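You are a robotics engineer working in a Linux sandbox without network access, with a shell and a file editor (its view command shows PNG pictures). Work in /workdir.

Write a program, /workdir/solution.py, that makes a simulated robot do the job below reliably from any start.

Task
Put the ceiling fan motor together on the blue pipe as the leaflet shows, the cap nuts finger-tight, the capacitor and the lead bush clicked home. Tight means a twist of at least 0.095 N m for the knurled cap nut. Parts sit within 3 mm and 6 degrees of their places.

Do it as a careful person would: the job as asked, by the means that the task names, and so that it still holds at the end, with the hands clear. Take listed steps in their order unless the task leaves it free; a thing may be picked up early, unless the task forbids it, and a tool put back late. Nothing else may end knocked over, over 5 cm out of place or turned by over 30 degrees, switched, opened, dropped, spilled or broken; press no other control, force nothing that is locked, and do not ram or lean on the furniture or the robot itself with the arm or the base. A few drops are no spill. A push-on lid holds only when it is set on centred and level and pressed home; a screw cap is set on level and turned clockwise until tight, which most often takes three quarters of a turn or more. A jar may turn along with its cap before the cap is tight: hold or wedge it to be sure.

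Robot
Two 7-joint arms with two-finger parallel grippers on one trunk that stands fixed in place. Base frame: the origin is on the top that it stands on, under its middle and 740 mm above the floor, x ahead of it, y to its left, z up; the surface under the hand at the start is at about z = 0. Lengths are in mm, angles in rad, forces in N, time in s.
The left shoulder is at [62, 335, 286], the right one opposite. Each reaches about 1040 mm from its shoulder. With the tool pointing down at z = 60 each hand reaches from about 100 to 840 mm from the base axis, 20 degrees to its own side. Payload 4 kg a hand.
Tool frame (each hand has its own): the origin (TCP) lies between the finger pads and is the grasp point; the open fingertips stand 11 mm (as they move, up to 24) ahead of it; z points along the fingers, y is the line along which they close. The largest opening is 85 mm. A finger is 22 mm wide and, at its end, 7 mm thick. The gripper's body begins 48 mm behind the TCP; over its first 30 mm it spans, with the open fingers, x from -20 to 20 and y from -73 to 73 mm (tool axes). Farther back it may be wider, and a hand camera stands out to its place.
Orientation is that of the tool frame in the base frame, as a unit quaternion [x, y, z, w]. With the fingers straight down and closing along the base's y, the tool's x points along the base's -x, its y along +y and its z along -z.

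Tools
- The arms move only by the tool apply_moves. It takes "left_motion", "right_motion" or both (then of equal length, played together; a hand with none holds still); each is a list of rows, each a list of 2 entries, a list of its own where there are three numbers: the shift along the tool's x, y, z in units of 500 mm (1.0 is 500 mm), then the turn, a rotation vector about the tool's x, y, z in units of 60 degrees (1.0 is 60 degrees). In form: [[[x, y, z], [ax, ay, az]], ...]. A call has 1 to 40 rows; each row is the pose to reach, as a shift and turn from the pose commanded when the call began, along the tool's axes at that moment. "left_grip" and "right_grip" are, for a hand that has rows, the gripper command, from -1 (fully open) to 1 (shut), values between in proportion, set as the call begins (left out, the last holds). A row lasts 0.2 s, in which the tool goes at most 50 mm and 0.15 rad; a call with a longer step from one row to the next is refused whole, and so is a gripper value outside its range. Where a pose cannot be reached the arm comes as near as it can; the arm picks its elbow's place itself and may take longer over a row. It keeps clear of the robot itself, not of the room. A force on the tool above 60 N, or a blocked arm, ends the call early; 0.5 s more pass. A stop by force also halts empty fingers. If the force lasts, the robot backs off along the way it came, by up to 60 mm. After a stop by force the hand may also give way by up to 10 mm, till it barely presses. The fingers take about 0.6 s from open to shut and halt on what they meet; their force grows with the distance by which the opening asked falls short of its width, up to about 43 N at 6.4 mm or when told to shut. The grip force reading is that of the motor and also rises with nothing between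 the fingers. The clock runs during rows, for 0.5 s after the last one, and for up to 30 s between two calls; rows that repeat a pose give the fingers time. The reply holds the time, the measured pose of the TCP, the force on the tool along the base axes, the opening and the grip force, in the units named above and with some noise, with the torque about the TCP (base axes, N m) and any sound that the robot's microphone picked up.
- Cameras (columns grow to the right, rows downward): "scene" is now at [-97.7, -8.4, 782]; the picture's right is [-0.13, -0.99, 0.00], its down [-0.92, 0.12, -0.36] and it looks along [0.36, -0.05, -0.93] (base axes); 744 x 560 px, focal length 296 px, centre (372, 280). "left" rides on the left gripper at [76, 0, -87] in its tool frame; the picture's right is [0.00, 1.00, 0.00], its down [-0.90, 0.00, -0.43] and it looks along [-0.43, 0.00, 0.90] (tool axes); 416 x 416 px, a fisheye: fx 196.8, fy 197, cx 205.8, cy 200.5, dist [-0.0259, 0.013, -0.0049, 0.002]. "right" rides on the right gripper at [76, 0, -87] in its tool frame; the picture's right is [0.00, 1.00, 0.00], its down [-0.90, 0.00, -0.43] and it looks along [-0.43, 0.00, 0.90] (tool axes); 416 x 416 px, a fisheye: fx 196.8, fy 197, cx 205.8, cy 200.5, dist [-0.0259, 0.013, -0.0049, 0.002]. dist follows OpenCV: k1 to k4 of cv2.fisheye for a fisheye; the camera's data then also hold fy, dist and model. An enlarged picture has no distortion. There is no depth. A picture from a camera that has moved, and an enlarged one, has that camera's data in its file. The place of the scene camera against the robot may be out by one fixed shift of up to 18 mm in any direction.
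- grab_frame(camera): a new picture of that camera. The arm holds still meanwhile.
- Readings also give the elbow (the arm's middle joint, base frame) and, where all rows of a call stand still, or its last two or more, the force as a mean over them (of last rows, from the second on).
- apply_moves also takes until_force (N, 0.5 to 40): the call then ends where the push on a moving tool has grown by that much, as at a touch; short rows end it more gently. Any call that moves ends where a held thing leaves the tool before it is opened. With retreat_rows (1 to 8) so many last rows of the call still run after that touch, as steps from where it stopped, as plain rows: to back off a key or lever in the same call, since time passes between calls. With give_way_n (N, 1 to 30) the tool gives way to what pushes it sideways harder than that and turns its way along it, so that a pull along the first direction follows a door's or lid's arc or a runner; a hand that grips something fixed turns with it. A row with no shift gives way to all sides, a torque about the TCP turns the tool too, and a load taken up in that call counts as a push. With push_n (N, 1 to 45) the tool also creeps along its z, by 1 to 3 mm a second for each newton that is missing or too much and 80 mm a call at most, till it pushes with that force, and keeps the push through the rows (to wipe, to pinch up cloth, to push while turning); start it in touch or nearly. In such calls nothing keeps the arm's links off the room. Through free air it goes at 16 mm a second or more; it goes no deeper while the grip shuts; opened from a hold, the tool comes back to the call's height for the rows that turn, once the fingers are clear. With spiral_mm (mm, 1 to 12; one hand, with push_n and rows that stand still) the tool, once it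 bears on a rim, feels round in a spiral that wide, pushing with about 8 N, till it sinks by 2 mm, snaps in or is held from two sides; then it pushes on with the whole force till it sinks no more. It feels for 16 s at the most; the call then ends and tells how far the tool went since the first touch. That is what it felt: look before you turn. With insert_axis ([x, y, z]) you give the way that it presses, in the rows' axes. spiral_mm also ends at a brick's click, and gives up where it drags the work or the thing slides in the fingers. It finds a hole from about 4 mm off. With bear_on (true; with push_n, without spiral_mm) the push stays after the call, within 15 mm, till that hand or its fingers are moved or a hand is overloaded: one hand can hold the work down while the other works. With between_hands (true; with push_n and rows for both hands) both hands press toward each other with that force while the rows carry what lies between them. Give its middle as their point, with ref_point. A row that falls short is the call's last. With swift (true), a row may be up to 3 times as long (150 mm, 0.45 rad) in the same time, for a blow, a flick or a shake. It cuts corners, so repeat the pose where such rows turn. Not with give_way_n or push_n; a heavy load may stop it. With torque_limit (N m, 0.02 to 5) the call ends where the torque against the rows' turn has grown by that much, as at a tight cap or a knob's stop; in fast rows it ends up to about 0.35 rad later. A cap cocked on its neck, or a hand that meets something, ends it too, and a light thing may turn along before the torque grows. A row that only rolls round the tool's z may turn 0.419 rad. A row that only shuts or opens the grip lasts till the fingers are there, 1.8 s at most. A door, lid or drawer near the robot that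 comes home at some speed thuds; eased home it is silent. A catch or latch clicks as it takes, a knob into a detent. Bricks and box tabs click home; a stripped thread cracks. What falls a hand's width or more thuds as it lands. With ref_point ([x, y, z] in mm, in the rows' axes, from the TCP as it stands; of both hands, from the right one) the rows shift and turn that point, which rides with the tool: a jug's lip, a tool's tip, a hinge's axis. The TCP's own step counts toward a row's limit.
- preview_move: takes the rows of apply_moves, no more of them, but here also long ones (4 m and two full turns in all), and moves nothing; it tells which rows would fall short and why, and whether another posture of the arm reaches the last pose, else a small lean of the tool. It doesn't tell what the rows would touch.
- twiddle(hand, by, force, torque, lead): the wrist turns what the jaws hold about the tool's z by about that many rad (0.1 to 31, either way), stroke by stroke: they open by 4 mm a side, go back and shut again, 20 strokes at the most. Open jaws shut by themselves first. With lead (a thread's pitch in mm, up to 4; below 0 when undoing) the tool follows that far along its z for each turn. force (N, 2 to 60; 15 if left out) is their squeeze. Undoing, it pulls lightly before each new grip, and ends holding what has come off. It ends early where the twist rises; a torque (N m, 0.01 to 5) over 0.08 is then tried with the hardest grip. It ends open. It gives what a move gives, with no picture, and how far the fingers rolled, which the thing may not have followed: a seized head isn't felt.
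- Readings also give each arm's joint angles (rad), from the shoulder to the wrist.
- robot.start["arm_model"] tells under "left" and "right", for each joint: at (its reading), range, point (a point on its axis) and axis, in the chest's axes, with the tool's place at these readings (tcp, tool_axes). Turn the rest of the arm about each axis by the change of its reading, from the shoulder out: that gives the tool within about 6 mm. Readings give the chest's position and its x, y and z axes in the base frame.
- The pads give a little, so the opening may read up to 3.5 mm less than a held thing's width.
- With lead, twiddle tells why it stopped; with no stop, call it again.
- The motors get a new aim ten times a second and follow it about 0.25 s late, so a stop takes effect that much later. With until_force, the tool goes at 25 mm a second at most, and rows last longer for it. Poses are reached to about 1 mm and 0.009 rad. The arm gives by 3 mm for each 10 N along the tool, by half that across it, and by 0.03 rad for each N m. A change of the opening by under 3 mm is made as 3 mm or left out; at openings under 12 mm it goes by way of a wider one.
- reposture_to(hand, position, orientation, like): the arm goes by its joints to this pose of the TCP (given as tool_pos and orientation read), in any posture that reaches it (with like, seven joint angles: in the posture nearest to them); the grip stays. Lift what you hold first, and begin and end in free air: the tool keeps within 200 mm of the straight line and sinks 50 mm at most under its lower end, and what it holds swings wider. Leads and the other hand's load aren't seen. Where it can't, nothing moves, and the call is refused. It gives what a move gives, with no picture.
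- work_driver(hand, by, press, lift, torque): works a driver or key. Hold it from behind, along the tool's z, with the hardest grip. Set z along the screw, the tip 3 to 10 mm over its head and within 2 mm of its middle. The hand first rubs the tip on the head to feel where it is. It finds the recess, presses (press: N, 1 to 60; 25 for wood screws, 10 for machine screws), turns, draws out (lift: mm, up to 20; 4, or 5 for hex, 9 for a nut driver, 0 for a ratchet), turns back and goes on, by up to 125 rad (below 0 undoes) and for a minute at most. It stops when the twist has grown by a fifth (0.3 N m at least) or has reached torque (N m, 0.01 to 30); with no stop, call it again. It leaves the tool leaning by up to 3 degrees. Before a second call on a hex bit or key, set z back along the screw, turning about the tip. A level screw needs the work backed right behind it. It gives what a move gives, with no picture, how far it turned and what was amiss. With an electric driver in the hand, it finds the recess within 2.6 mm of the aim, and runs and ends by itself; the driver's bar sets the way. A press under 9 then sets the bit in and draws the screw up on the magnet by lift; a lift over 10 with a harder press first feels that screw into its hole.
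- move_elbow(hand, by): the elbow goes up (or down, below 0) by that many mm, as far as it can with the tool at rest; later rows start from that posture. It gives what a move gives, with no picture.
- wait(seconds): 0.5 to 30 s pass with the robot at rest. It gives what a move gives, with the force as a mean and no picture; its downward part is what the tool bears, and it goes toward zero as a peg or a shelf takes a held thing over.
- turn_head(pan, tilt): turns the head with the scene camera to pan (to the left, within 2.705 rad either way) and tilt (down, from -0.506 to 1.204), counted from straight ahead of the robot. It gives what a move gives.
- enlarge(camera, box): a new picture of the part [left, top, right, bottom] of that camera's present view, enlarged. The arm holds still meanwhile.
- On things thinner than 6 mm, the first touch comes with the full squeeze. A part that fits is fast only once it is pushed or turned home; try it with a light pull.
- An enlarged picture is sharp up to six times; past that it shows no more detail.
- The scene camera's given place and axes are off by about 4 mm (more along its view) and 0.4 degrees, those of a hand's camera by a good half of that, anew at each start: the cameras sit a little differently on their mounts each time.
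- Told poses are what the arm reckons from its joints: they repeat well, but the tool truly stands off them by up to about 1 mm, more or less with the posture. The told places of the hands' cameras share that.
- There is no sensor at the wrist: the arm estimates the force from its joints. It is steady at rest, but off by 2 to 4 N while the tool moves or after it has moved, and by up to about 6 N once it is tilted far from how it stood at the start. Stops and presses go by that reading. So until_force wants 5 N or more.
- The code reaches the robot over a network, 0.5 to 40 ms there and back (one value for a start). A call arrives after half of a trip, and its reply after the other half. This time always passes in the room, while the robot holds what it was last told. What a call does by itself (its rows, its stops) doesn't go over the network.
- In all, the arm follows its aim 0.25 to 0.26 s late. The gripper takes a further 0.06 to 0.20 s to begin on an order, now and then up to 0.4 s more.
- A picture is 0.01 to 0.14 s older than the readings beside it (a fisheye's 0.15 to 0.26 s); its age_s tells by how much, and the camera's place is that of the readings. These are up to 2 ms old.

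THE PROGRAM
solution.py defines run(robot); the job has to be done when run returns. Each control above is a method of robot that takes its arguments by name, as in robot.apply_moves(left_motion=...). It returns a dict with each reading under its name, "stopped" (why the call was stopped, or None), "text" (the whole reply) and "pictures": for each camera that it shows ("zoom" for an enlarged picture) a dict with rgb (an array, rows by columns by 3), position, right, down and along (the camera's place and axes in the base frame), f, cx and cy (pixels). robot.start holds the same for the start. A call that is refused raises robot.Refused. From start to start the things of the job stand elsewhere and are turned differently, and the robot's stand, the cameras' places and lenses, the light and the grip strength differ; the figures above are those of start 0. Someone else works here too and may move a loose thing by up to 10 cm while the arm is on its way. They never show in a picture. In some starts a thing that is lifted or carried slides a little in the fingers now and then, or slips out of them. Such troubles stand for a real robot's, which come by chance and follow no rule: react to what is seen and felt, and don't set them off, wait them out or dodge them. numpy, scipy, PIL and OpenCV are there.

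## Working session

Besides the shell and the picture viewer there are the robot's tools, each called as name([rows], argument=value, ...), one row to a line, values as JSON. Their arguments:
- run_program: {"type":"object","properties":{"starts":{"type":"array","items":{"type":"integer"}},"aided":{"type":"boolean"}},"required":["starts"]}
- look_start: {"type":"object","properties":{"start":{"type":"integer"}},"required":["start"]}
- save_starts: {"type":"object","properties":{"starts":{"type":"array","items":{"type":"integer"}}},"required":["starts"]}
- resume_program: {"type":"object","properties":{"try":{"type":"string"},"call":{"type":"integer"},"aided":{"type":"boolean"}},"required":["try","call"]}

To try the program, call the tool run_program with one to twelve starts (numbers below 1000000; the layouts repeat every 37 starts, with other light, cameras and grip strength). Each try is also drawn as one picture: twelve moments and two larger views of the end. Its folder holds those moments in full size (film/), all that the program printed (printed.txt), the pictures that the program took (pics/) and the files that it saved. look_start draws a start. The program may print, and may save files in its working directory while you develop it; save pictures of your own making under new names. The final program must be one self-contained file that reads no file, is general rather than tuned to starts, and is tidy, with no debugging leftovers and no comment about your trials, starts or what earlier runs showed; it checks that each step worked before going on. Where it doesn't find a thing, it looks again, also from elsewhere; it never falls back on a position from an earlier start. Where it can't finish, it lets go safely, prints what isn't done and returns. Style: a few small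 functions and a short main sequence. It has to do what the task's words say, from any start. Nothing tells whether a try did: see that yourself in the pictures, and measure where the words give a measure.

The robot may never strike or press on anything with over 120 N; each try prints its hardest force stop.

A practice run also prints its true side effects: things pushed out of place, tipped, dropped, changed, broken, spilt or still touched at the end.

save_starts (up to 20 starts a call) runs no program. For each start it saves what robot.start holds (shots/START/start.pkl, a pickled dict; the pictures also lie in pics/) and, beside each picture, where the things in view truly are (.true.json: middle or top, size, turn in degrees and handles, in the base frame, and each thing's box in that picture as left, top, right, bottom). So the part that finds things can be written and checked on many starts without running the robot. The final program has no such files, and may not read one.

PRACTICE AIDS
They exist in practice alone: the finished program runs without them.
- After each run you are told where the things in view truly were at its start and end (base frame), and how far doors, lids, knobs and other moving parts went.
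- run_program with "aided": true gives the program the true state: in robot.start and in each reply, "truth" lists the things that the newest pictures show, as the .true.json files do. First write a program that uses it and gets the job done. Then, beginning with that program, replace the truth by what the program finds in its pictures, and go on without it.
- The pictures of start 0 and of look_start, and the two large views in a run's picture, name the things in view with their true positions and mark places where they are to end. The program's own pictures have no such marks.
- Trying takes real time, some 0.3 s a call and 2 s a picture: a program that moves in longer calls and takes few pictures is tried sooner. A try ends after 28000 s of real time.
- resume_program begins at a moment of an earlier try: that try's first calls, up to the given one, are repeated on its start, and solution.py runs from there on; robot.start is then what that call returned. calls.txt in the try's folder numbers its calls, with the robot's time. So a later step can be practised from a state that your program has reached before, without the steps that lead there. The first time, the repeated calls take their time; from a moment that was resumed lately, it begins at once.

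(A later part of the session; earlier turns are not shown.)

```bash
cd /workdir; /tmp/L 028_start46 700 880 175 | grep -v 'fit locate\|fit is_seated\| repos' | cut -c1-165 | head -90; grep -h ' seated .* False' runs/02[1-8]*/log.txt | cut -c1-130
```

```text
702 look_into [ 17.5 377.3   5. ]
705 handle nut
705 look_into [355.   72.7 112. ] 
708 look_into [503.   51.2  18. ] 
710 look_into [339.6 212.   18. ] 
715 . apply r {'right_grip': -1.0} [307.5 192.7 215.4] F [ 0.6  0.5 -2.2] gap 85.1  
716 look_into [355.   72.7 112. ] 
719 look_into [301.4 244.2  29. ] 
726 . apply r  [284.4 274.4 215. ] F [ 0.6 -1.4  0.5] gap 85.1  
727 tumbled nut [301.4 244.2 11.0 | tilt 0.0 yaw 0.0] -> [299.5 222.8 17.5 | tilt 90.0 yaw 15.8] axis [-27.3  96.2   0. ] 126.4 TRUE [337.0, 156.0, 112.0] foot 101.0
727 look_into [440.3 128.1 112. ] 
729 look_into [390.7 262.6  18. ] 
734 look_into [440.3 128.1 112. ] 
736 look_into [342.1 199.9  18. ] 
738 handle black bearing
738 look_into [462.1  84.9  96. ] 
745 tumbled black bearing [462.1 84.9 83.0 | tilt 0.0 yaw 0.0] -> [447.2 58.6 77.3 | tilt 0.0 yaw 23.6] axis [  0.   0. 100.] 80.2 TRUE [406.0, 125.0, 64.0] foot 48.
745 survey
755 handle nut
755 look_into [516.4  61.4  29. ] 
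758 look_into [346.  131.9 112. ] 
763 . apply r  [208.9 132.8 214.3] F [0.6 0.6 0.3] gap 85.1  
766 tumbled nut [346.0 131.9 94.0 | tilt 0.0 yaw 0.0] -> [343.3 140.4 94.6 | tilt 90.0 yaw 58.1] axis [ 84.9 -52.8   0. ] 29.0 TRUE [337.0, 156.0, 112.0] foot 101.0 
766 look_into [440.3 128.1 112. ] 
768 look_into [454.5 -35.2  18. ] 
770 look_into [440.3 128.1 112. ] 
772 look_into [388.3 258.3  18. ] 
777 look_into [440.3 128.1 112. ] 
785 tumbled nut [440.3 128.1 94.0 | tilt 0.0 yaw 0.0] -> [444.4 130.1 100.8 | tilt 90.0 yaw 44.7] axis [-89.2  45.2   0. ] 48.5 TRUE [438.0, 151.0, 146.0] foot 136.0
785 look_into [328.6  70.3 112. ] 
790 look_into [384.8  95.9  85. ]
793 search 
793 look_into [127.5 367.3   5. ]
795 look_into [207.5 567.3   5. ]
800 look_into [ 127.5 -362.7    5. ]
803 look_into [717.5 347.3   5. ]
806 look_into [  27.5 -382.7    5. ]
809 handle nut
809 look_into [397.1 226.7  18. ] 
811 look_into [317.3 250.   29. ] 
818 . apply r  [356.5 180.5 214.8] F [ 1.1 -0.5 -0.3] gap 85.1  
821 tumbled nut [317.3 250.0 11.0 | tilt 0.0 yaw 0.0] -> [332.8 239.7 16.8 | tilt 90.0 yaw -75.1] axis [-96.6 -25.7   0. ] 126.0 TRUE [337.0, 156.0, 112.0] foot 101.
821 sight right nut [332.8 239.7 16.8 | tilt 90.0 yaw -75.1] tool [316.1 235.3 37.4 | tilt 25.3 yaw -165.1]
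824 . apply r {'right_grip': 0.4} [291.5 228.9 211.3] F [1.3 2.6 0.1] gap 25.5  
825 . apply r  [291.  228.2  91.5] F [-0.8  0.8  0. ] gap 25.5  
827 . apply r  [291.  228.1 212.3] F [1.2 2.7 0. ] gap 25.5  
827 TROUBLE nut: it is not there as expected
827 look_into [328.6  70.3 112. ] 
829 . apply r {'right_grip': -1.0} [210.9   3.1 215.1] F [0.5 0.8 0.8] gap 85.1  
830 look_into [396.2 226.5  18. ] 
835 look_into [328.6  70.3 112. ] 
840 look_into [396.3 226.2  18. ] 
845 look_into [328.6  70.3 112. ] 
850 look_into [313.1 244.   29. ] 
860 tumbled nut [313.1 244.0 11.0 | tilt 0.0 yaw 0.0] -> [309.7 224.4 4.7 | tilt 90.0 yaw 14.4] axis [-24.9  96.9  -0. ] 134.5 TRUE [337.0, 156.0, 112.0] foot 101.0 
860 look_into [328.6  70.3 112. ] 
865 look_into [397.7 227.1  18. ] 
870 look_into [328.6  70.3 112. ] 
875 TROUBLE Stopped, since no nut was found where it can be taken. Not fitted: nut, clip, capacitor, bush
877 END
 923   1876   seated clip False 40.0 TRUE [402.0, -56.0, 102.0] foot 87.0 tilt 11 
 926   1889   seated clip False 40.0 TRUE [402.0, -56.0, 102.0] foot 87.0 tilt 11 
 928   1899   seated clip False 40.0 TRUE [402.0, -56.0, 102.0] foot 87.0 tilt 11 
 215    417   seated washer False 17.0 TRUE [439.0, 58.0, 91.0] foot 86.0 tilt 156 
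 641   1240   seated clip False 391.7 TRUE [31.0, 201.0, 8.0] foot 0.0 tilt 0 
 644   1248   seated clip False 391.7 TRUE [31.0, 201.0, 8.0] foot 0.0 tilt 0 
 646   1254   seated clip False 391.7 TRUE [31.0, 201.0, 8.0] foot 0.0 tilt 0 
  81    186   seated black bearing False 33.0 TRUE [366.0, 21.0, 52.0] foot 43.0 tilt 14 
  84    189   seated black bearing False 33.0 TRUE [366.0, 21.0, 52.0] foot 43.0 tilt 14 
  86    195   seated black bearing False 33.0 TRUE [366.0, 21.0, 52.0] foot 43.0 tilt 14 
 637   1167   seated clip False 355.3 TRUE [601.0, 238.0, 14.0] foot -8.0 tilt 90 
 640   1173   seated clip False 355.3 TRUE [601.0, 238.0, 14.0] foot -8.0 tilt 90 
 642   1179   seated clip False 355.3 TRUE [601.0, 238.0, 14.0] foot -8.0 tilt 90 
 662   1227   seated clip False 299.5 TRUE [564.0, 192.0, 14.0] foot -8.0 tilt 90 
 665   1235   seated clip False 299.5 TRUE [564.0, 192.0, 14.0] foot -8.0 tilt 90 
 667   1241   seated clip False 299.5 TRUE [564.0, 192.0, 14.0] foot -8.0 tilt 90 
 192    433   seated black bearing False 3.1 TRUE [447.0, -35.0, 49.0] foot 44.0 tilt 0 DISAGREES
 513   1053   seated washer False 1.4 TRUE [231.0, -6.0, 89.0] foot 87.0 tilt 0 DISAGREES
 621   1567   seated nut False 2.8 TRUE [285.0, 200.0, 97.0] foot 90.0 tilt 0 DISAGREES
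 360    772   seated nut False 5.3 TRUE [383.0, -113.0, 97.0] foot 90.0 tilt 0 
 363    778   seated nut False 5.3 TRUE [383.0, -113.0, 97.0] foot 90.0 tilt 0 
 365    782   seated nut False 5.3 TRUE [383.0, -113.0, 97.0] foot 90.0 tilt 0 
```

View /workdir/runs/028_start46/film.png

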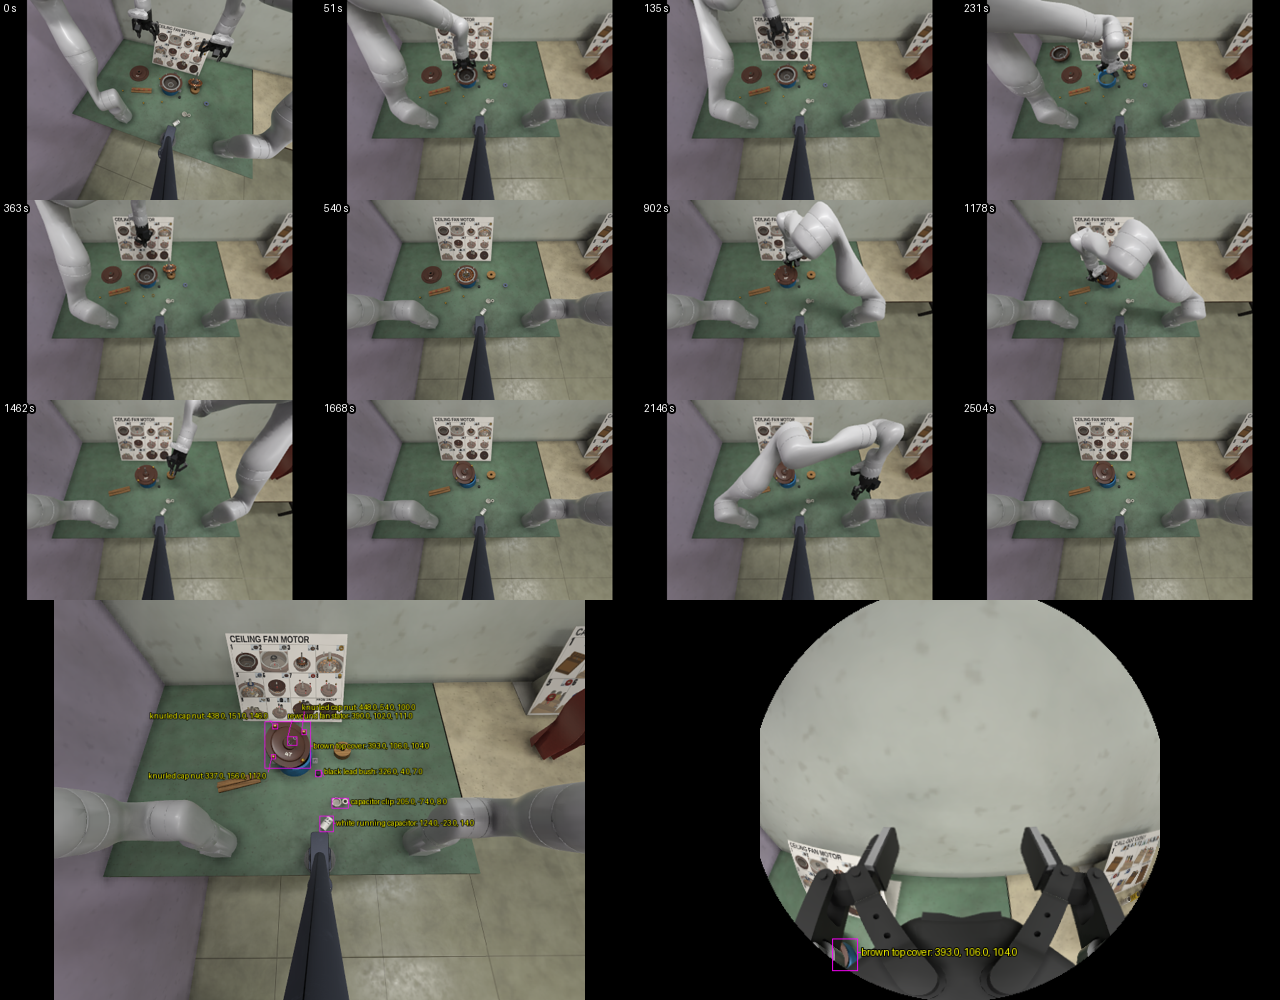

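```bash
cd /workdir; /tmp/L 028_start53 235 340 175 | grep -v 'fit locate\|fit is_seated' | cut -c1-185; grep -E 'sight|set_down| put ' runs/028_start53/log.txt | awk '$1>340' | cut -c1-170
```

```text
235 seated black bearing True 0.3 TRUE [546.0, -36.0, 49.0] foot 44.0 tilt 0 
235 handle stator
235 look_into [286.3 143.5 125. ] 
236 . repos r  [262.1 101.1 215.3] F [-1.   0.8 -0.2] gap 43.9  
237 . apply r {'right_grip': -1.0} [262.1 101.2 215.2] F [-1.   0.8 -0.2] gap 85.1  
240 . repos r  [159.5 144.7 215.3] F [ 0.7  0.3 -0.2] gap 85.1  
241 fit study q 0.89 x 3.20 -1.23 -0.12 -0.010 -0.024 [288.5 145.0 -1.1 | tilt 0.1 yaw -0.0] TRUTH d fan stator [288.0, 145.0, 59.0] foot 0.0 tilt 0 yaw 132.0
241 sight right stator [288.5 145.0 -1.1 | tilt 0.1 yaw -0.0] tool [288.4 144.8 97.1 | tilt 0.1 yaw -15.0]
242 . repos r  [288.2 145.1 288.5] F [-1.3  0.9 -1.1] gap 85.1  
244 . apply r {'right_grip': 0.44} [288.2 145.1 288.6] F [-1.3  0.8 -1.1] gap 24.5  
245 . apply r  [288.4 143.7 156.6] F [-0.5  1.6  0.8] gap 24.5  
247 . apply r  [287.3 145.3 147.1] F [-1.4  1.3  0.4] gap 24.5  
248 . apply r {'until_force': 8} [288.5 146.   97.1] F [-0.8  2.3  0. ] gap 24.5  
249 . apply r {'right_grip': 1.0} [288.4 145.6  97.1] F [-1.8  0.8 -0.3] gap 11.5  
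250 . apply r  [288.  145.3 157.1] F [ -0.1   1.2 -10.9] gap 11.5  
251 . apply r  [288.5 145.4 288. ] F [-1.1  1.9 -9.8] gap 11.5  
251 put right stator [  1.   -0.    0.  545.9]
252 . repos r  [350.1 108.4 293.8] F [-1.3  1.9 -0.1] gap 0.0 stopped (right hand): the held thing left the tool HEARD thud
252 TROUBLE stator: stopped (right hand): the held thing left the tool
253 . wait  
253 survey
254 . repos r  [ 330.  -330.3  339.9] F [-1.5  1.3 -1.1] gap 0.0  
255 . repos r  [ 549.7 -330.3  620.2] F [ 1.8 -0.5  2.2] gap 0.0  
263 look_into [326.6 123.1 125. ] 
264 . repos r  [ 329.5 -329.4  339.9] F [-1.4 -0.3 -0.2] gap 0.0  
265 . repos r  [305.2 123.5 215.1] F [-2.1  0.4 -0.5] gap 0.0  
266 . apply r {'right_grip': -1.0} [305.3 123.3 215.1] F [-2.2  0.4 -0.5] gap 85.1  
269 . repos r  [396.7  11.  215.4] F [-1.5 -0.8 -1.5] gap 85.1  
270 fit study q 0.87 x -5.24 2.19 0.82 0.020 0.043 [329.9 123.3 -0.1 | tilt 0.3 yaw 0.0] TRUTH d fan stator [329.0, 124.0, 59.0] foot 0.0 tilt 0 yaw 130.0
270 sight right stator [329.9 123.3 -0.1 | tilt 0.3 yaw 0.0] tool [329.5 123.7 98.1 | tilt 0.3 yaw 135.0]
271 . repos r  [329.2 123.8 288.5] F [-1.   1.1 -1.6] gap 85.1  
273 . apply r {'right_grip': 0.44} [329.2 123.7 288.1] F [-1.1  1.1 -1.5] gap 24.5  
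274 . apply r  [329.5 123.7 158.3] F [-1.6  1.2  0.8] gap 24.5  
276 . apply r  [329.8 123.3 147.4] F [-1.6  0.6  0.8] gap 24.5  
277 . apply r {'until_force': 8} [329.2 124.1  97.9] F [-2.   0.7 -0.4] gap 24.5  
278 . apply r {'right_grip': 1.0} [329.2 124.1  98. ] F [-1.8  0.4  0.3] gap 12.1  
279 . apply r  [329.4 123.6 157.9] F [ -2.1   1.1 -10. ] gap 12.1  
280 . apply r  [329.2 123.7 288.9] F [-0.3  0.1 -9.8] gap 12.1  
280 set_down right
281 . repos r  [197.5  55.1 288.2] F [-1.5 -0.1 -8.9] gap 12.1  
283 . apply r  [198.7  55.1 128.4] F [ -1.    0.9 -10.1] gap 12.1  
284 . apply r {'until_force': 6} [197.9  55.2  98. ] F [-1.4  1.1 -9.9] gap 12.1 stopped in row 18 (right hand): the force on the tool changed by as much as was asked; the com
285 . apply r {'right_grip': 0.29} [198.1  56.7  98.3] F [-1.6  1.5  0. ] gap 30.4  
286 . apply r  [197.7  56.1 213.5] F [-1.3  0.7 -1.5] gap 30.4  
286 look_into [198.4  55.2 121. ] 
287 . repos r  [259.6  19.5 215.1] F [-1.8  0.5 -0.6] gap 30.4  
288 . apply r {'right_grip': -1.0} [259.5  19.7 215.4] F [-1.6  1.  -0.4] gap 85.1  
291 . repos r  [262.9 -57.5 214.9] F [-1.6 -1.7 -2.3] gap 85.1  
292 fit study q 0.88 x -1.27 4.18 -0.17 0.033 0.009 [198.7 54.6 -1.1 | tilt 0.3 yaw 0.0] TRUTH d fan stator [198.0, 55.0, 59.0] foot 0.0 tilt 0 yaw -170.0
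292 sight right stator [198.7 54.6 -1.1 | tilt 0.3 yaw 0.0] tool [198.4 55.0 97.1 | tilt 0.3 yaw 150.0]
293 . repos r  [197.7  55.1 288.2] F [-1.3 -0.1 -0.2] gap 85.1  
295 . apply r {'right_grip': 0.44} [197.8  55.1 288.2] F [-1.3 -0.1 -0.2] gap 23.6  
296 . apply r  [198.4  55.6 156.8] F [-1.4  1.6  0.2] gap 23.6  
298 . apply r  [199.3  53.  147.9] F [-1.   1.3 -0.6] gap 23.6  
299 . apply r {'until_force': 8} [198.8  54.7  96.6] F [-0.9  1.2 -1.2] gap 23.6  
300 . apply r {'right_grip': 1.0} [198.6  54.6  96.5] F [-1.1  1.4 -1.1] gap 12.1  
301 . apply r  [198.8  54.5 156.8] F [-0.4  1.7 -9.7] gap 12.1  
302 . apply r  [198.9  54.2 287.3] F [-2.9  1.1 -9.9] gap 12.1  
302 set_down right
303 . apply r  [198.   56.1 288. ] F [ -2.1   1.2 -10. ] gap 12.1  
305 . apply r  [197.7  54.7 127.6] F [-1.8  1.9 -8.7] gap 12.1  
306 . apply r {'until_force': 6} [198.1  55.1  96.8] F [-2.4  1.3 -8.4] gap 12.1 stopped in row 18 (right hand): the force on the tool changed by as much as was asked; the com
307 . apply r {'right_grip': 0.29} [198.1  55.2  97. ] F [-1.7  1.  -0.2] gap 30.4  
308 . apply r  [198.1  55.6 214.1] F [-1.9  1.4 -0.5] gap 30.4  
308 look_into [198.5  54.5 121. ] 
309 . repos r  [198.2 -16.9 215.5] F [-1.4  0.8  0.3] gap 30.4  
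310 . apply r {'right_grip': -1.0} [198.3 -16.7 215.1] F [-1.4  0.4  0.1] gap 85.1  
313 . repos r  [263.8 -58.6 215. ] F [-1.7 -2.1 -1.1] gap 85.1  
314 fit study q 0.89 x -0.15 3.88 0.49 0.034 [198.7 54.0 -0.5 | tilt 0.1 yaw 0.0] TRUTH d fan stator [198.0, 55.0, 59.0] foot 0.0 tilt 0 yaw -170.0
314 sight right stator [198.7 54.0 -0.5 | tilt 0.1 yaw 0.0] tool [198.7 54.3 97.7 | tilt 0.1 yaw 150.0]
315 . repos r  [199.2  54.9 288.5] F [-1.4  1.9 -1.4] gap 85.1  
317 . apply r {'right_grip': 0.44} [199.2  54.9 288.3] F [-1.4  2.  -1.5] gap 24.5  
318 . apply r  [198.2  54.2 157.2] F [-1.8  1.5 -0.9] gap 24.5  
320 . apply r  [199.4  54.  148.2] F [-1.9  1.9 -0.4] gap 24.5  
321 . apply r {'until_force': 8} [198.2  53.8  96.9] F [-0.7  1.6 -0.4] gap 24.5  
322 . apply r {'right_grip': 1.0} [198.3  54.1  97.1] F [-0.9  2.3  0.3] gap 12.1  
323 . apply r  [198.2  53.5 157.3] F [ -1.5   2.  -11.1] gap 12.1  
324 . apply r  [198.7  53.  287.7] F [ -1.1   0.4 -10.4] gap 12.1  
324 set_down right
325 . apply r  [197.9  56.5 287.5] F [-2.8  0.9 -9.9] gap 12.1  
327 . apply r  [198.5  56.3 127.7] F [-1.1  0.8 -9.9] gap 12.1  
328 . apply r {'until_force': 6} [198.2  55.3  97.1] F [-1.6  1.6 -8.6] gap 12.1 stopped in row 18 (right hand): the force on the tool changed by as much as was asked; the com
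329 . apply r {'right_grip': 0.29} [198.4  55.8  97.4] F [-0.3  1.5 -0.7] gap 30.4  
330 . apply r  [198.3  55.6 214.4] F [-0.6  0.7 -0.3] gap 30.4  
330 look_into [198.8  55.4 121. ] 
330 REFUSED reposture_to it found no way there; nothing moved [ 86.2 120.3 215. ] [ 1.8  0.8 -0.   1.3  0.5  1.6 -2.5]
331 . repos r  [198.4  55.5 305.2] F [-1.8  3.2 -0.2] gap 30.4  
331 REFUSED reposture_to it found no way there; nothing moved [ 86.2 120.3 215. ] [ 1.8  0.8 -0.   1.3  0.5  1.6 -2.5]
332 . repos r  [ 86.2 120.7 305.5] F [-0.2  1.6  1.2] gap 30.4  
332 REFUSED reposture_to it found no way there; nothing moved [ 86.2 120.3 215. ] [ 1.8  0.8 -0.   1.3  0.5  1.6 -2.5]
333 . repos r  [ 329.8 -120.2  340. ] F [-1.4  1.1 -1.3] gap 30.4  
333 REFUSED reposture_to it found no way there; nothing moved [ 86.2 120.3 215. ] [ 1.8  0.8 -0.   1.3  0.5  1.6 -2.5]
333 TROUBLE looking: the arm finds no way there
333 sight right stator [198.8 55.4 0.0 | tilt 0.0 yaw -0.0] tool [198.8 55.4 98.2 | tilt 0.0 yaw 75.0]
334 . repos r  [198.5  55.5 288.4] F [-1.3  1.4 -0.4] gap 30.4  
336 . apply r {'right_grip': 0.44} [198.5  55.5 288.4] F [-1.2  1.4 -0.4] gap 24.5  
337 . apply r  [198.8  55.3 158.2] F [-1.8  1.7 -0.5] gap 24.5  
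339 . apply r  [198.4  55.1 147.8] F [-0.8  0.1  1.9] gap 24.5  
340 . apply r {'until_force': 8} [199.7  55.6  97.7] F [-2.4  1.2  0.9] gap 24.5  
 343    713 set_down right
 355    750 sight right stator [199.5 54.3 0.1 | tilt 0.2 yaw 0.0] tool [199.2 54.3 98.3 | tilt 0.2 yaw 150.0]
 365    774 set_down right
 377    822 sight right stator [198.8 55.1 -0.8 | tilt 0.1 yaw 0.0] tool [199.0 55.0 97.4 | tilt 0.1 yaw -30.0]
 387    846 set_down right
 399    886 sight right stator [197.2 55.4 -0.7 | tilt 0.2 yaw 0.0] tool [197.4 55.2 97.5 | tilt 0.2 yaw -30.0]
 409    910 set_down right
 415    921 TROUBLE Stopped, since the stator could not be put in its place. Not fitted: stator, spacer, blue bearing, cover, washer, washer, washer, washer, nut, nut, nu
```

View /workdir/runs/028_start53/film.png

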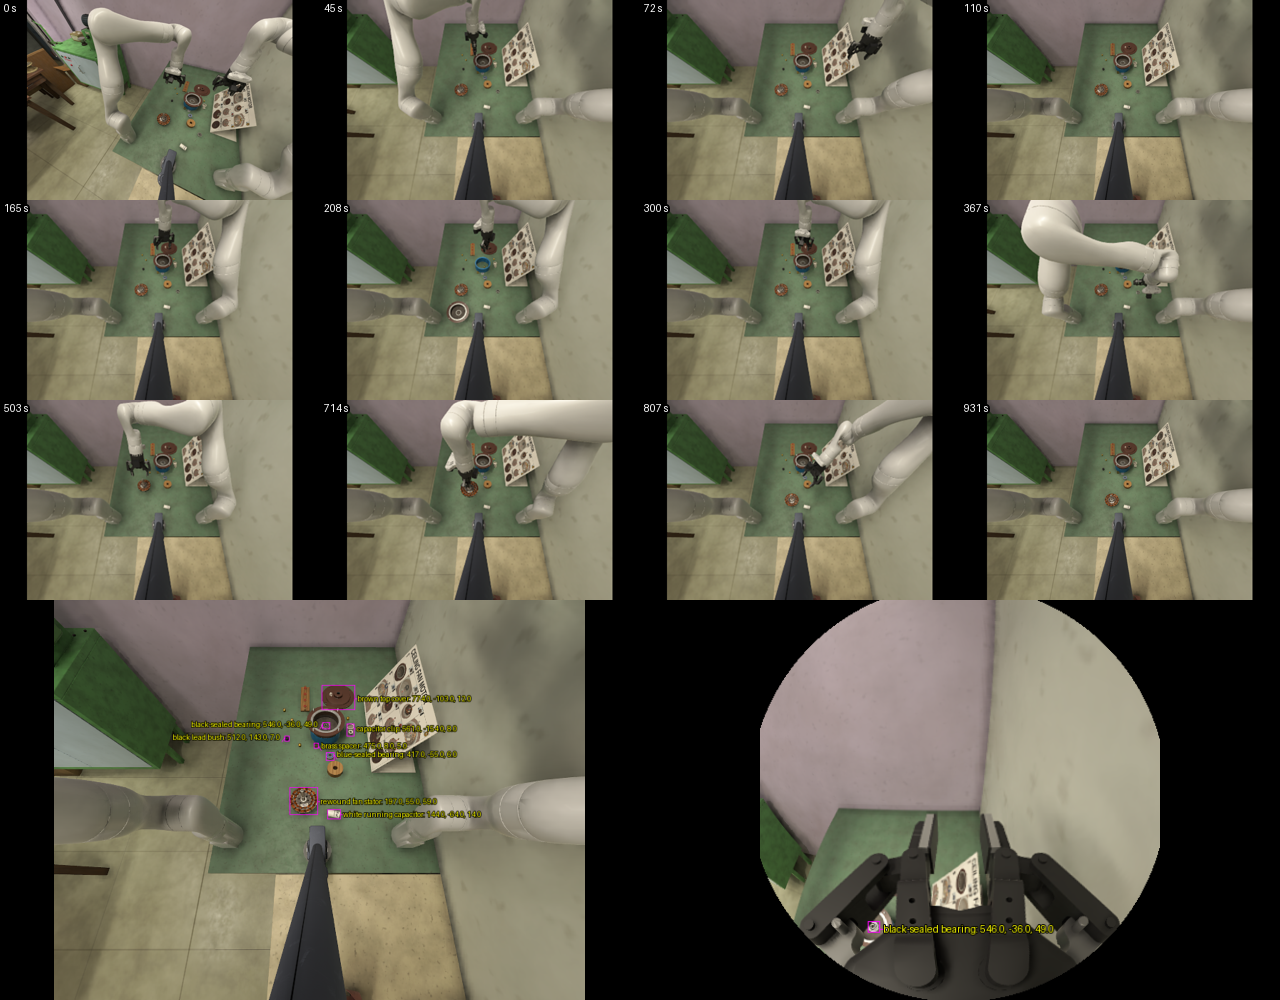

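```bash
cd /workdir; grep ' update ' runs/028_start53/log.txt | awk '$1>=225 && $1<=295' | cut -c1-520; grep ' update ' runs/028_start46/log.txt | awk '$1>=600 && $1<=625' | cut -c1-520
```

```text
 238    442 update leaning stator 289,145 90; rest 333,-74 88; lying capacitor 142,-65 96; cover 773,-103 88; rail 758,64 100; clip 542,-153 93; blue bearing 417,-55 78; spacer 471,7 92; bush 512,143 99; nut 473,81 95; nut 616,123 95; nut 678,164 95; nut 627,-146 92; washer 735,63 99; washer 695,63 99; washer 815,65 99; washer 775,64 99
 263    477 update cover 773,-103 87; leaning stator 327,123 79; rail 758,64 100; rest 343,-75 100; clip 542,-153 93; lying capacitor 142,-63 86; blue bearing 417,-55 78; spacer 471,8 92; bush 512,143 99; nut 473,81 95; nut 616,123 95; nut 678,164 95; nut 627,-146 91; washer 735,63 99; washer 775,64 99; washer 695,63 99; washer 814,65 99; leaning stator 505,-32 18
 267    495 update leaning stator 332,123 83; spacer 475,8 94; nut 473,80 92; cover 773,-103 87; rail 758,64 100; rest 343,-75 100; clip 542,-153 93; lying capacitor 142,-63 86; blue bearing 417,-55 78; bush 512,143 99; nut 616,123 95; nut 678,164 95; nut 627,-146 91; washer 735,63 99; washer 775,64 99; washer 695,63 99; washer 814,65 99; leaning stator 505,-32 18
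 289    558 update leaning stator 199,55 90; lying capacitor 144,-67 99; spacer 475,8 94; nut 473,80 92; cover 773,-103 87; rail 758,64 100; rest 343,-75 100; clip 542,-153 93; blue bearing 417,-55 78; bush 512,143 99; nut 616,123 95; nut 678,164 95; nut 627,-146 91; washer 735,63 99; washer 775,64 99; washer 695,63 99; washer 814,65 99; leaning stator 505,-32 18
 617   1601 update rail 289,304 100; rest 419,-91 100; clip 210,-94 81; lying capacitor 126,-26 96; bush 327,4 99; nut 511,172 84; black bearing 462,85 14; nut 443,152 44
 621   1610 update rail 289,304 100; rest 419,-91 100; clip 210,-94 81; lying capacitor 126,-26 96; bush 327,4 99; black bearing 462,85 14; nut 443,152 44
 623   1613 update rail 289,304 100; rest 419,-91 100; clip 210,-94 81; lying capacitor 126,-26 96; bush 327,4 99; black bearing 462,85 14; nut 443,152 44
```

```bash
cd /workdir; /tmp/L 028_start50 333 432 175 | grep -v 'fit \| twidd' | cut -c1-175 | tail -32; awk '$1>=425' runs/028_start50/log.txt | grep -v REFUSED | tail -5 | cut -c1-200; grep ' update ' runs/028_start50/log.txt | awk '$1>=330 && $1<=420' | cut -c1-420 | tail -3
```

```text
417 REFUSED reposture_to it found no way there; nothing moved [-91.1 311.9 215. ] [ 1.9  0.8 -0.   1.   0.2  1.2 -0.9]
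417 REFUSED reposture_to it found no way there; nothing moved [-91.1 311.9 305. ] [ 1.9  0.8 -0.   0.7  0.2  1.5 -0.8]
418 . repos r  [231.4 147.9 303.5] F [-1.   2.8 -2. ] gap 25.5  
419 . repos r  [ 330.2 -119.6  340.1] F [-0.3  2.7 -1.5] gap 25.5  
419 REFUSED reposture_to it found no way there; nothing moved [-91.1 311.9 305. ] [ 1.9  0.8 -0.   0.7  0.2  1.5 -0.8]
419 TROUBLE looking: the arm finds no way there
419 sight right nut [-50.6 382.0 0.0 | tilt 0.0 yaw 0.0] tool [-54.0 378.6 30.0 | tilt 20.1 yaw 45.0]
420 . repos r  [ 330.7 -119.7  430.6] F [-0.6  3.7 -1.9] gap 25.5  
420 REFUSED reposture_to it found no way there; nothing moved [-68.6 364.  310. ] [ 1.9  1.  -0.   0.4  0.3  1.6 -1.1]
420 REFUSED reposture_to it found no way there; nothing moved [-68.6 364.  310. ] [ 1.9  1.  -0.   0.4  0.3  1.6 -1.1]
421 . repos r  [ 330.6 -119.6  430.2] F [-0.6  3.7 -1.9] gap 25.5  
422 . repos r  [ 330.1 -119.8  340. ] F [-0.3  2.6 -0.4] gap 25.5  
422 REFUSED reposture_to it found no way there; nothing moved [-68.6 364.  310. ] [ 1.9  1.  -0.   0.4  0.3  1.6 -1.1]
423 . repos r  [ 330.1 -119.7  430.6] F [-0.2  2.8 -2.1] gap 25.5  
423 REFUSED reposture_to it found no way there; nothing moved [-68.6 364.  220. ] [ 1.9  0.9 -0.   0.7  0.3  1.3 -1.2]
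423 TROUBLE nut: the arm finds no way there
423 look_into [-50.6 382.   18. ] 
424 . repos r  [ 329.9 -119.3  521.1] F [-0.7  2.8 -0.4] gap 25.5  
424 REFUSED reposture_to it found no way there; nothing moved [-69.2 349.8 305. ] [ 1.9  0.8 -0.   0.7  0.3  1.4  2.3]
424 REFUSED reposture_to it found no way there; nothing moved [-69.2 349.8 305. ] [ 1.9  0.8 -0.   0.7  0.3  1.4  2.3]
425 . repos r  [ 330.1 -119.6  520.9] F [-0.7  2.8 -0.3] gap 25.5  
426 . repos r  [ 329.8 -120.1  340.2] F [-1.3  2.8 -0.8] gap 25.5  
426 REFUSED reposture_to it found no way there; nothing moved [-69.2 349.8 305. ] [ 1.9  0.8 -0.   0.7  0.3  1.4  2.3]
427 . repos r  [ 330.2 -119.3  520.4] F [-0.2  2.6 -0.4] gap 25.5  
427 REFUSED reposture_to it found no way there; nothing moved [-69.2 349.8 215. ] [ 1.9  0.8 -0.   1.   0.3  1.1  2.2]
427 TROUBLE looking: the arm finds no way there
429 . repos r  [ 46.8 212.9 215.1] F [-1.6  2.6 -0.2] gap 25.5  
430 . apply r {'right_grip': -1.0} [ 46.9 212.9 215.3] F [-1.7  2.7 -0.2] gap 85.3  
432 . repos r  [ 47.4 212.5 306. ] F [-3.   2.5 -1.2] gap 85.3  
432 REFUSED reposture_to it found no way there; nothing moved [-91.2 311.7 215. ] [ 1.9  0.8 -0.   1.   0.2  1.2 -0.9]
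432 REFUSED reposture_to it found no way there; nothing moved [-91.2 311.7 215. ] [ 1.9  0.8 -0.   1.   0.2  1.2 -0.9]
432 REFUSED reposture_to it found no way there; nothing moved [-91.2 311.7 305. ] [ 1.9  0.8 -0.   0.7  0.2  1.5 -0.8]
 512   1136     . repos r  [ 46.5 212.7 305.2] F [-1.7  2.  -1. ] gap 85.3 gf 0.1  
 513   1137     . repos r  [ 46.8 212.9 304.4] F [-1.3  2.8 -0.4] gap 85.3 gf 0.0  
 513   1137 TROUBLE nut: the arm finds no way there
 513   1137 CAP
 513   1137 END
 336    545 update nut 334,455 96; rail 171,348 61; rest 325,-105 100; clip 493,-237 87; lying capacitor 249,-274 90; bush 53,-250 100; nut 184,87 95; nut -51,382 94; nut 113,389 99
 369    763 update nut 183,85 93; rail 171,348 61; rest 325,-105 100; clip 493,-237 87; lying capacitor 249,-274 90; bush 53,-250 100; nut -51,382 94; nut 113,389 99
 388    799 update rest 327,-103 100; nut 404,-26 97; rail 171,348 61; clip 493,-237 87; lying capacitor 249,-274 90; bush 53,-250 100; nut -51,382 94; nut 113,389 99
```

View /workdir/runs/028_start50/film.png

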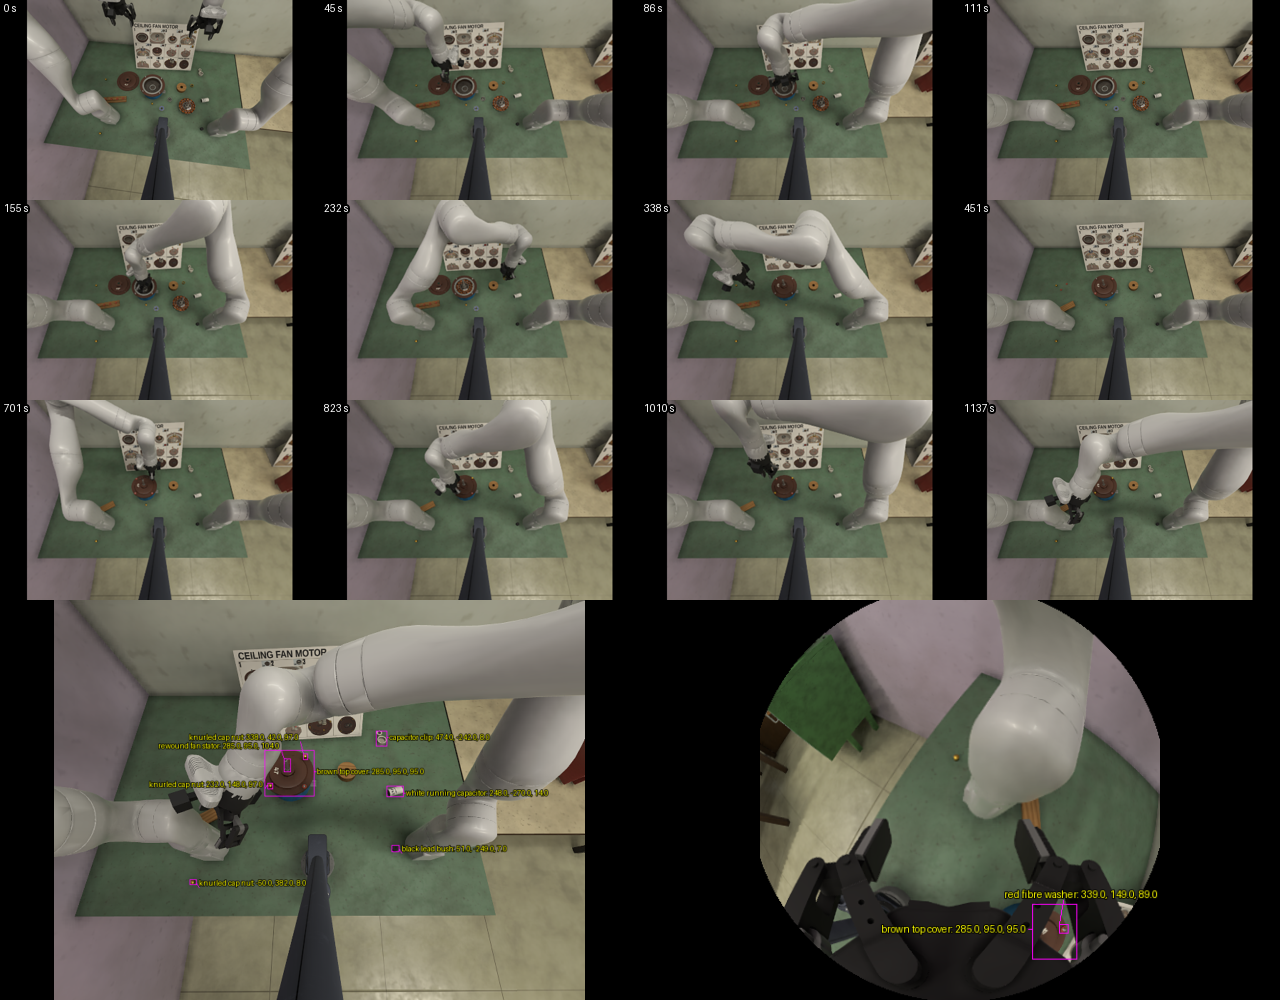

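```bash
cd /workdir; /tmp/L 028_start50 228 275 175 | grep -v 'fit is_seated\|fit misp\|fit meas' | cut -c1-175; ls -d runs/*start13 runs/*start50; grep -h 'sight.* nut' runs/*start13/log.txt | cut -c1-150 | tail; head -c 900 runs/028_start50/calls.txt
```

```text
228 . apply r {'until_force': 7.0} [236.2 144.4 113.7] F [-1.4  2.5  3.4] gap 14.5  
229 . apply r {'right_grip': 0.39} [237.6 145.2 113.3] F [0.5 3.7 2.5] gap 26.1  
230 . apply r  [236.5 144.9 162.3] F [-1.5  2.  -3. ] gap 26.1  
231 . apply r  [236.6 145.5 212.5] F [ 0.1  2.6 -1.2] gap 26.1  
231 confirm right washer 
232 seated washer True 1.7 TRUE [231.0, 148.0, 89.0] foot 87.0 tilt 0 
232 handle washer
232 look_into [180.6 367.3  21. ] 
233 . repos r  [221.1 297.4 215.1] F [ 1.4  2.4 -0.7] gap 26.1  
234 . apply r {'right_grip': -1.0} [220.7 297.2 214.9] F [ 0.9  2.3 -0.4] gap 85.3  
235 sight right washer [180.5 367.3 15.0 | tilt 0.0 yaw 100.1] tool [181.7 360.6 39.0 | tilt 29.8 yaw 100.1]
236 . repos r  [186.8 331.6 214.1] F [-0.7  2.8  0. ] gap 85.3  
237 . previ  right hand would fall short: row 2 (row 2: the arm would meet the robot's body; short by 54.0 mm and 0.0 rad; no clear posture reaches the last pose f
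237 TROUBLE washer: the arm cannot get there
237 look_into [180.5 367.3  21. ] 
238 . repos r  [ 329.3 -330.1  340.6] F [ 0.4  2.4 -2.2] gap 85.3  
239 . repos r  [ 549.8 -329.8  620.7] F [-1.5  4.1 -3.6] gap 85.3  
240 . repos l  [330.1 330.1 340.4] F [-0.7 -0.7 -0.3] gap 57.7  
241 . repos l  [210.6 384.6 214.4] F [-1.1  1.   1.3] gap 57.7  
242 . apply l {'left_grip': -1.0} [211.3 384.8 215.2] F [-1.4  0.5  0.8] gap 85.3  
245 . repos l  [212.8 349.8 214.8] F [-1.1  1.  -0.2] gap 85.3  
247 . repos l  [180.3 405.2 215.3] F [-0.7 -0.8  1. ] gap 85.3  
248 tumbled washer [180.5 368.2 15.0 | tilt 0.0 yaw 100.0] -> [180.5 367.8 15.0 | tilt 0.0 yaw 100.0] axis [  0.   0. 100.] 1.6 TRUE [179.0, 368.0, 17.0] foot 15.0 tilt 0
248 sight left washer [180.5 367.8 15.0 | tilt 0.0 yaw 100.0] tool [178.5 378.7 37.7 | tilt 43.0 yaw 100.0]
249 . repos l  [172.  418.6 212.2] F [-1.  -0.9  0.4] gap 85.3  
251 . apply l {'left_grip': 0.39} [171.9 418.4 212. ] F [-1.1  0.3  1. ] gap 25.5  
252 . apply l  [170.9 418.8  82.1] F [-0.5  0.9  1.6] gap 25.5  
253 fit locate q 0.68 x -0.70 1.07 -0.005 [179.8 368.8 15.0 | tilt 0.0 yaw 100.0] TRUTH fibre washer [179.0, 368.0, 17.0] foot 15.0 tilt 0 yaw -80.0
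253 fit locate q 0.14 x 0.51 -0.09 0.001 [185.5 367.7 15.0 | tilt 0.0 yaw 100.0] TRUTH fibre washer [179.0, 368.0, 17.0] foot 15.0 tilt 0 yaw -80.0
253 fit locate q 0.22 x -0.99 1.35 -0.009 [181.7 373.0 15.0 | tilt 0.0 yaw 100.0] TRUTH fibre washer [179.0, 368.0, 17.0] foot 15.0 tilt 0 yaw -80.0
253 fit locate q 0.68 x 1.53 -2.75 0.017 [179.8 368.9 15.0 | tilt 0.0 yaw 100.0] TRUTH fibre washer [179.0, 368.0, 17.0] foot 15.0 tilt 0 yaw -80.0
253 fit locate q 0.20 x 0.06 3.03 -0.018 [176.0 370.8 15.0 | tilt 0.0 yaw 100.0] TRUTH fibre washer [179.0, 368.0, 17.0] foot 15.0 tilt 0 yaw -80.0
253 fit locate q 0.68 x 1.55 4.90 -0.023 [179.8 368.8 15.0 | tilt 0.0 yaw 100.0] TRUTH fibre washer [179.0, 368.0, 17.0] foot 15.0 tilt 0 yaw -80.0
253 fit locate q 0.68 x -2.93 4.88 -0.027 [179.8 368.7 15.0 | tilt 0.0 yaw 100.0] TRUTH fibre washer [179.0, 368.0, 17.0] foot 15.0 tilt 0 yaw -80.0
254 . apply l  [171.7 413.4  74.5] F [-0.9 -1.   1.1] gap 25.5  
255 . apply l {'until_force': 8} [178.  380.6  37.6] F [-1.5 -0.4  1.5] gap 25.5  
256 . apply l {'left_grip': 1.0} [178.  380.4  38.5] F [-1.   0.8  3.3] gap 9.9  
257 . apply l  [170.8 420.9  82. ] F [-0.8 -0.3  0.7] gap 9.9  
258 . apply l  [170.6 420.7 213.4] F [ 0.1 -0.4  0. ] gap 9.9  
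258 put left washer [ -0.7   0.7   0.  232.1]
259 . repos l  [186.9 398.7 201.6] F [-1.9  0.   0.7] gap 0.0 stopped (left hand): the held thing left the tool HEARD thud, thud, thud
259 TROUBLE washer: stopped (left hand): the held thing left the tool
260 . wait  
260 survey
261 . repos l  [330.4 329.8 340.2] F [-1.5 -1.   0.6] gap 0.0  
262 . repos l  [549.8 329.7 620.2] F [ 1.5 -0.6 -0.7] gap 0.0  
270 look_into [347.3 383.7   6. ] 
271 . repos l  [329.4 329.6 339.4] F [-1.2 -0.4  0.4] gap 0.0  
272 . repos l  [316.  384.2 215.1] F [-1.7  0.   0. ] gap 0.0  
273 . apply l {'left_grip': -1.0} [315.9 383.5 214.8] F [-2.1 -1.7 -0.2] gap 85.3  
runs/015_start13
runs/019_start13
runs/028_start50
1 1.0 s wait
2 1.0 s grab_frame
3 2.1 s wait
4 2.1 s grab_frame
5 10.2 s reposture_to
6 14.0 s reposture_to
7 21.9 s reposture_to
8 25.7 s reposture_to
9 26.8 s turn_head
10 26.8 s grab_frame
11 26.9 s enlarge
12 26.9 s enlarge
13 26.9 s enlarge
14 27.0 s enlarge
15 27.0 s enlarge
16 27.0 s enlarge
17 28.3 s enlarge
18 32.2 s reposture_to
19 39.7 s reposture_to
20 39.7 s enlarge
21 44.3 s reposture_to
22 44.4 s enlarge
23 45.3 s apply_moves
24 51.1 s reposture_to
25 51.1 s enlarge
26 52.4 s apply_moves
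27 57.6 s reposture_to
28 57.7 s enlarge
29 65.3 s reposture_to
30 69.1 s reposture_to
31 72.9 s reposture_to
32 80.3 s reposture_to
33 80.4 s enlarge
34 85.3 s reposture_to
35 85.3 s enlarge
36 86.2 s apply_moves
37 91.8 s reposture_to
38 91.8 s enlarge
39 93.1 s apply_moves
40 98.3 s reposture_to
41 98.4 s enlarge
42 106.0 s reposture_to
43 109.8 s reposture_to
44 110.8 s turn_head
45 11
```

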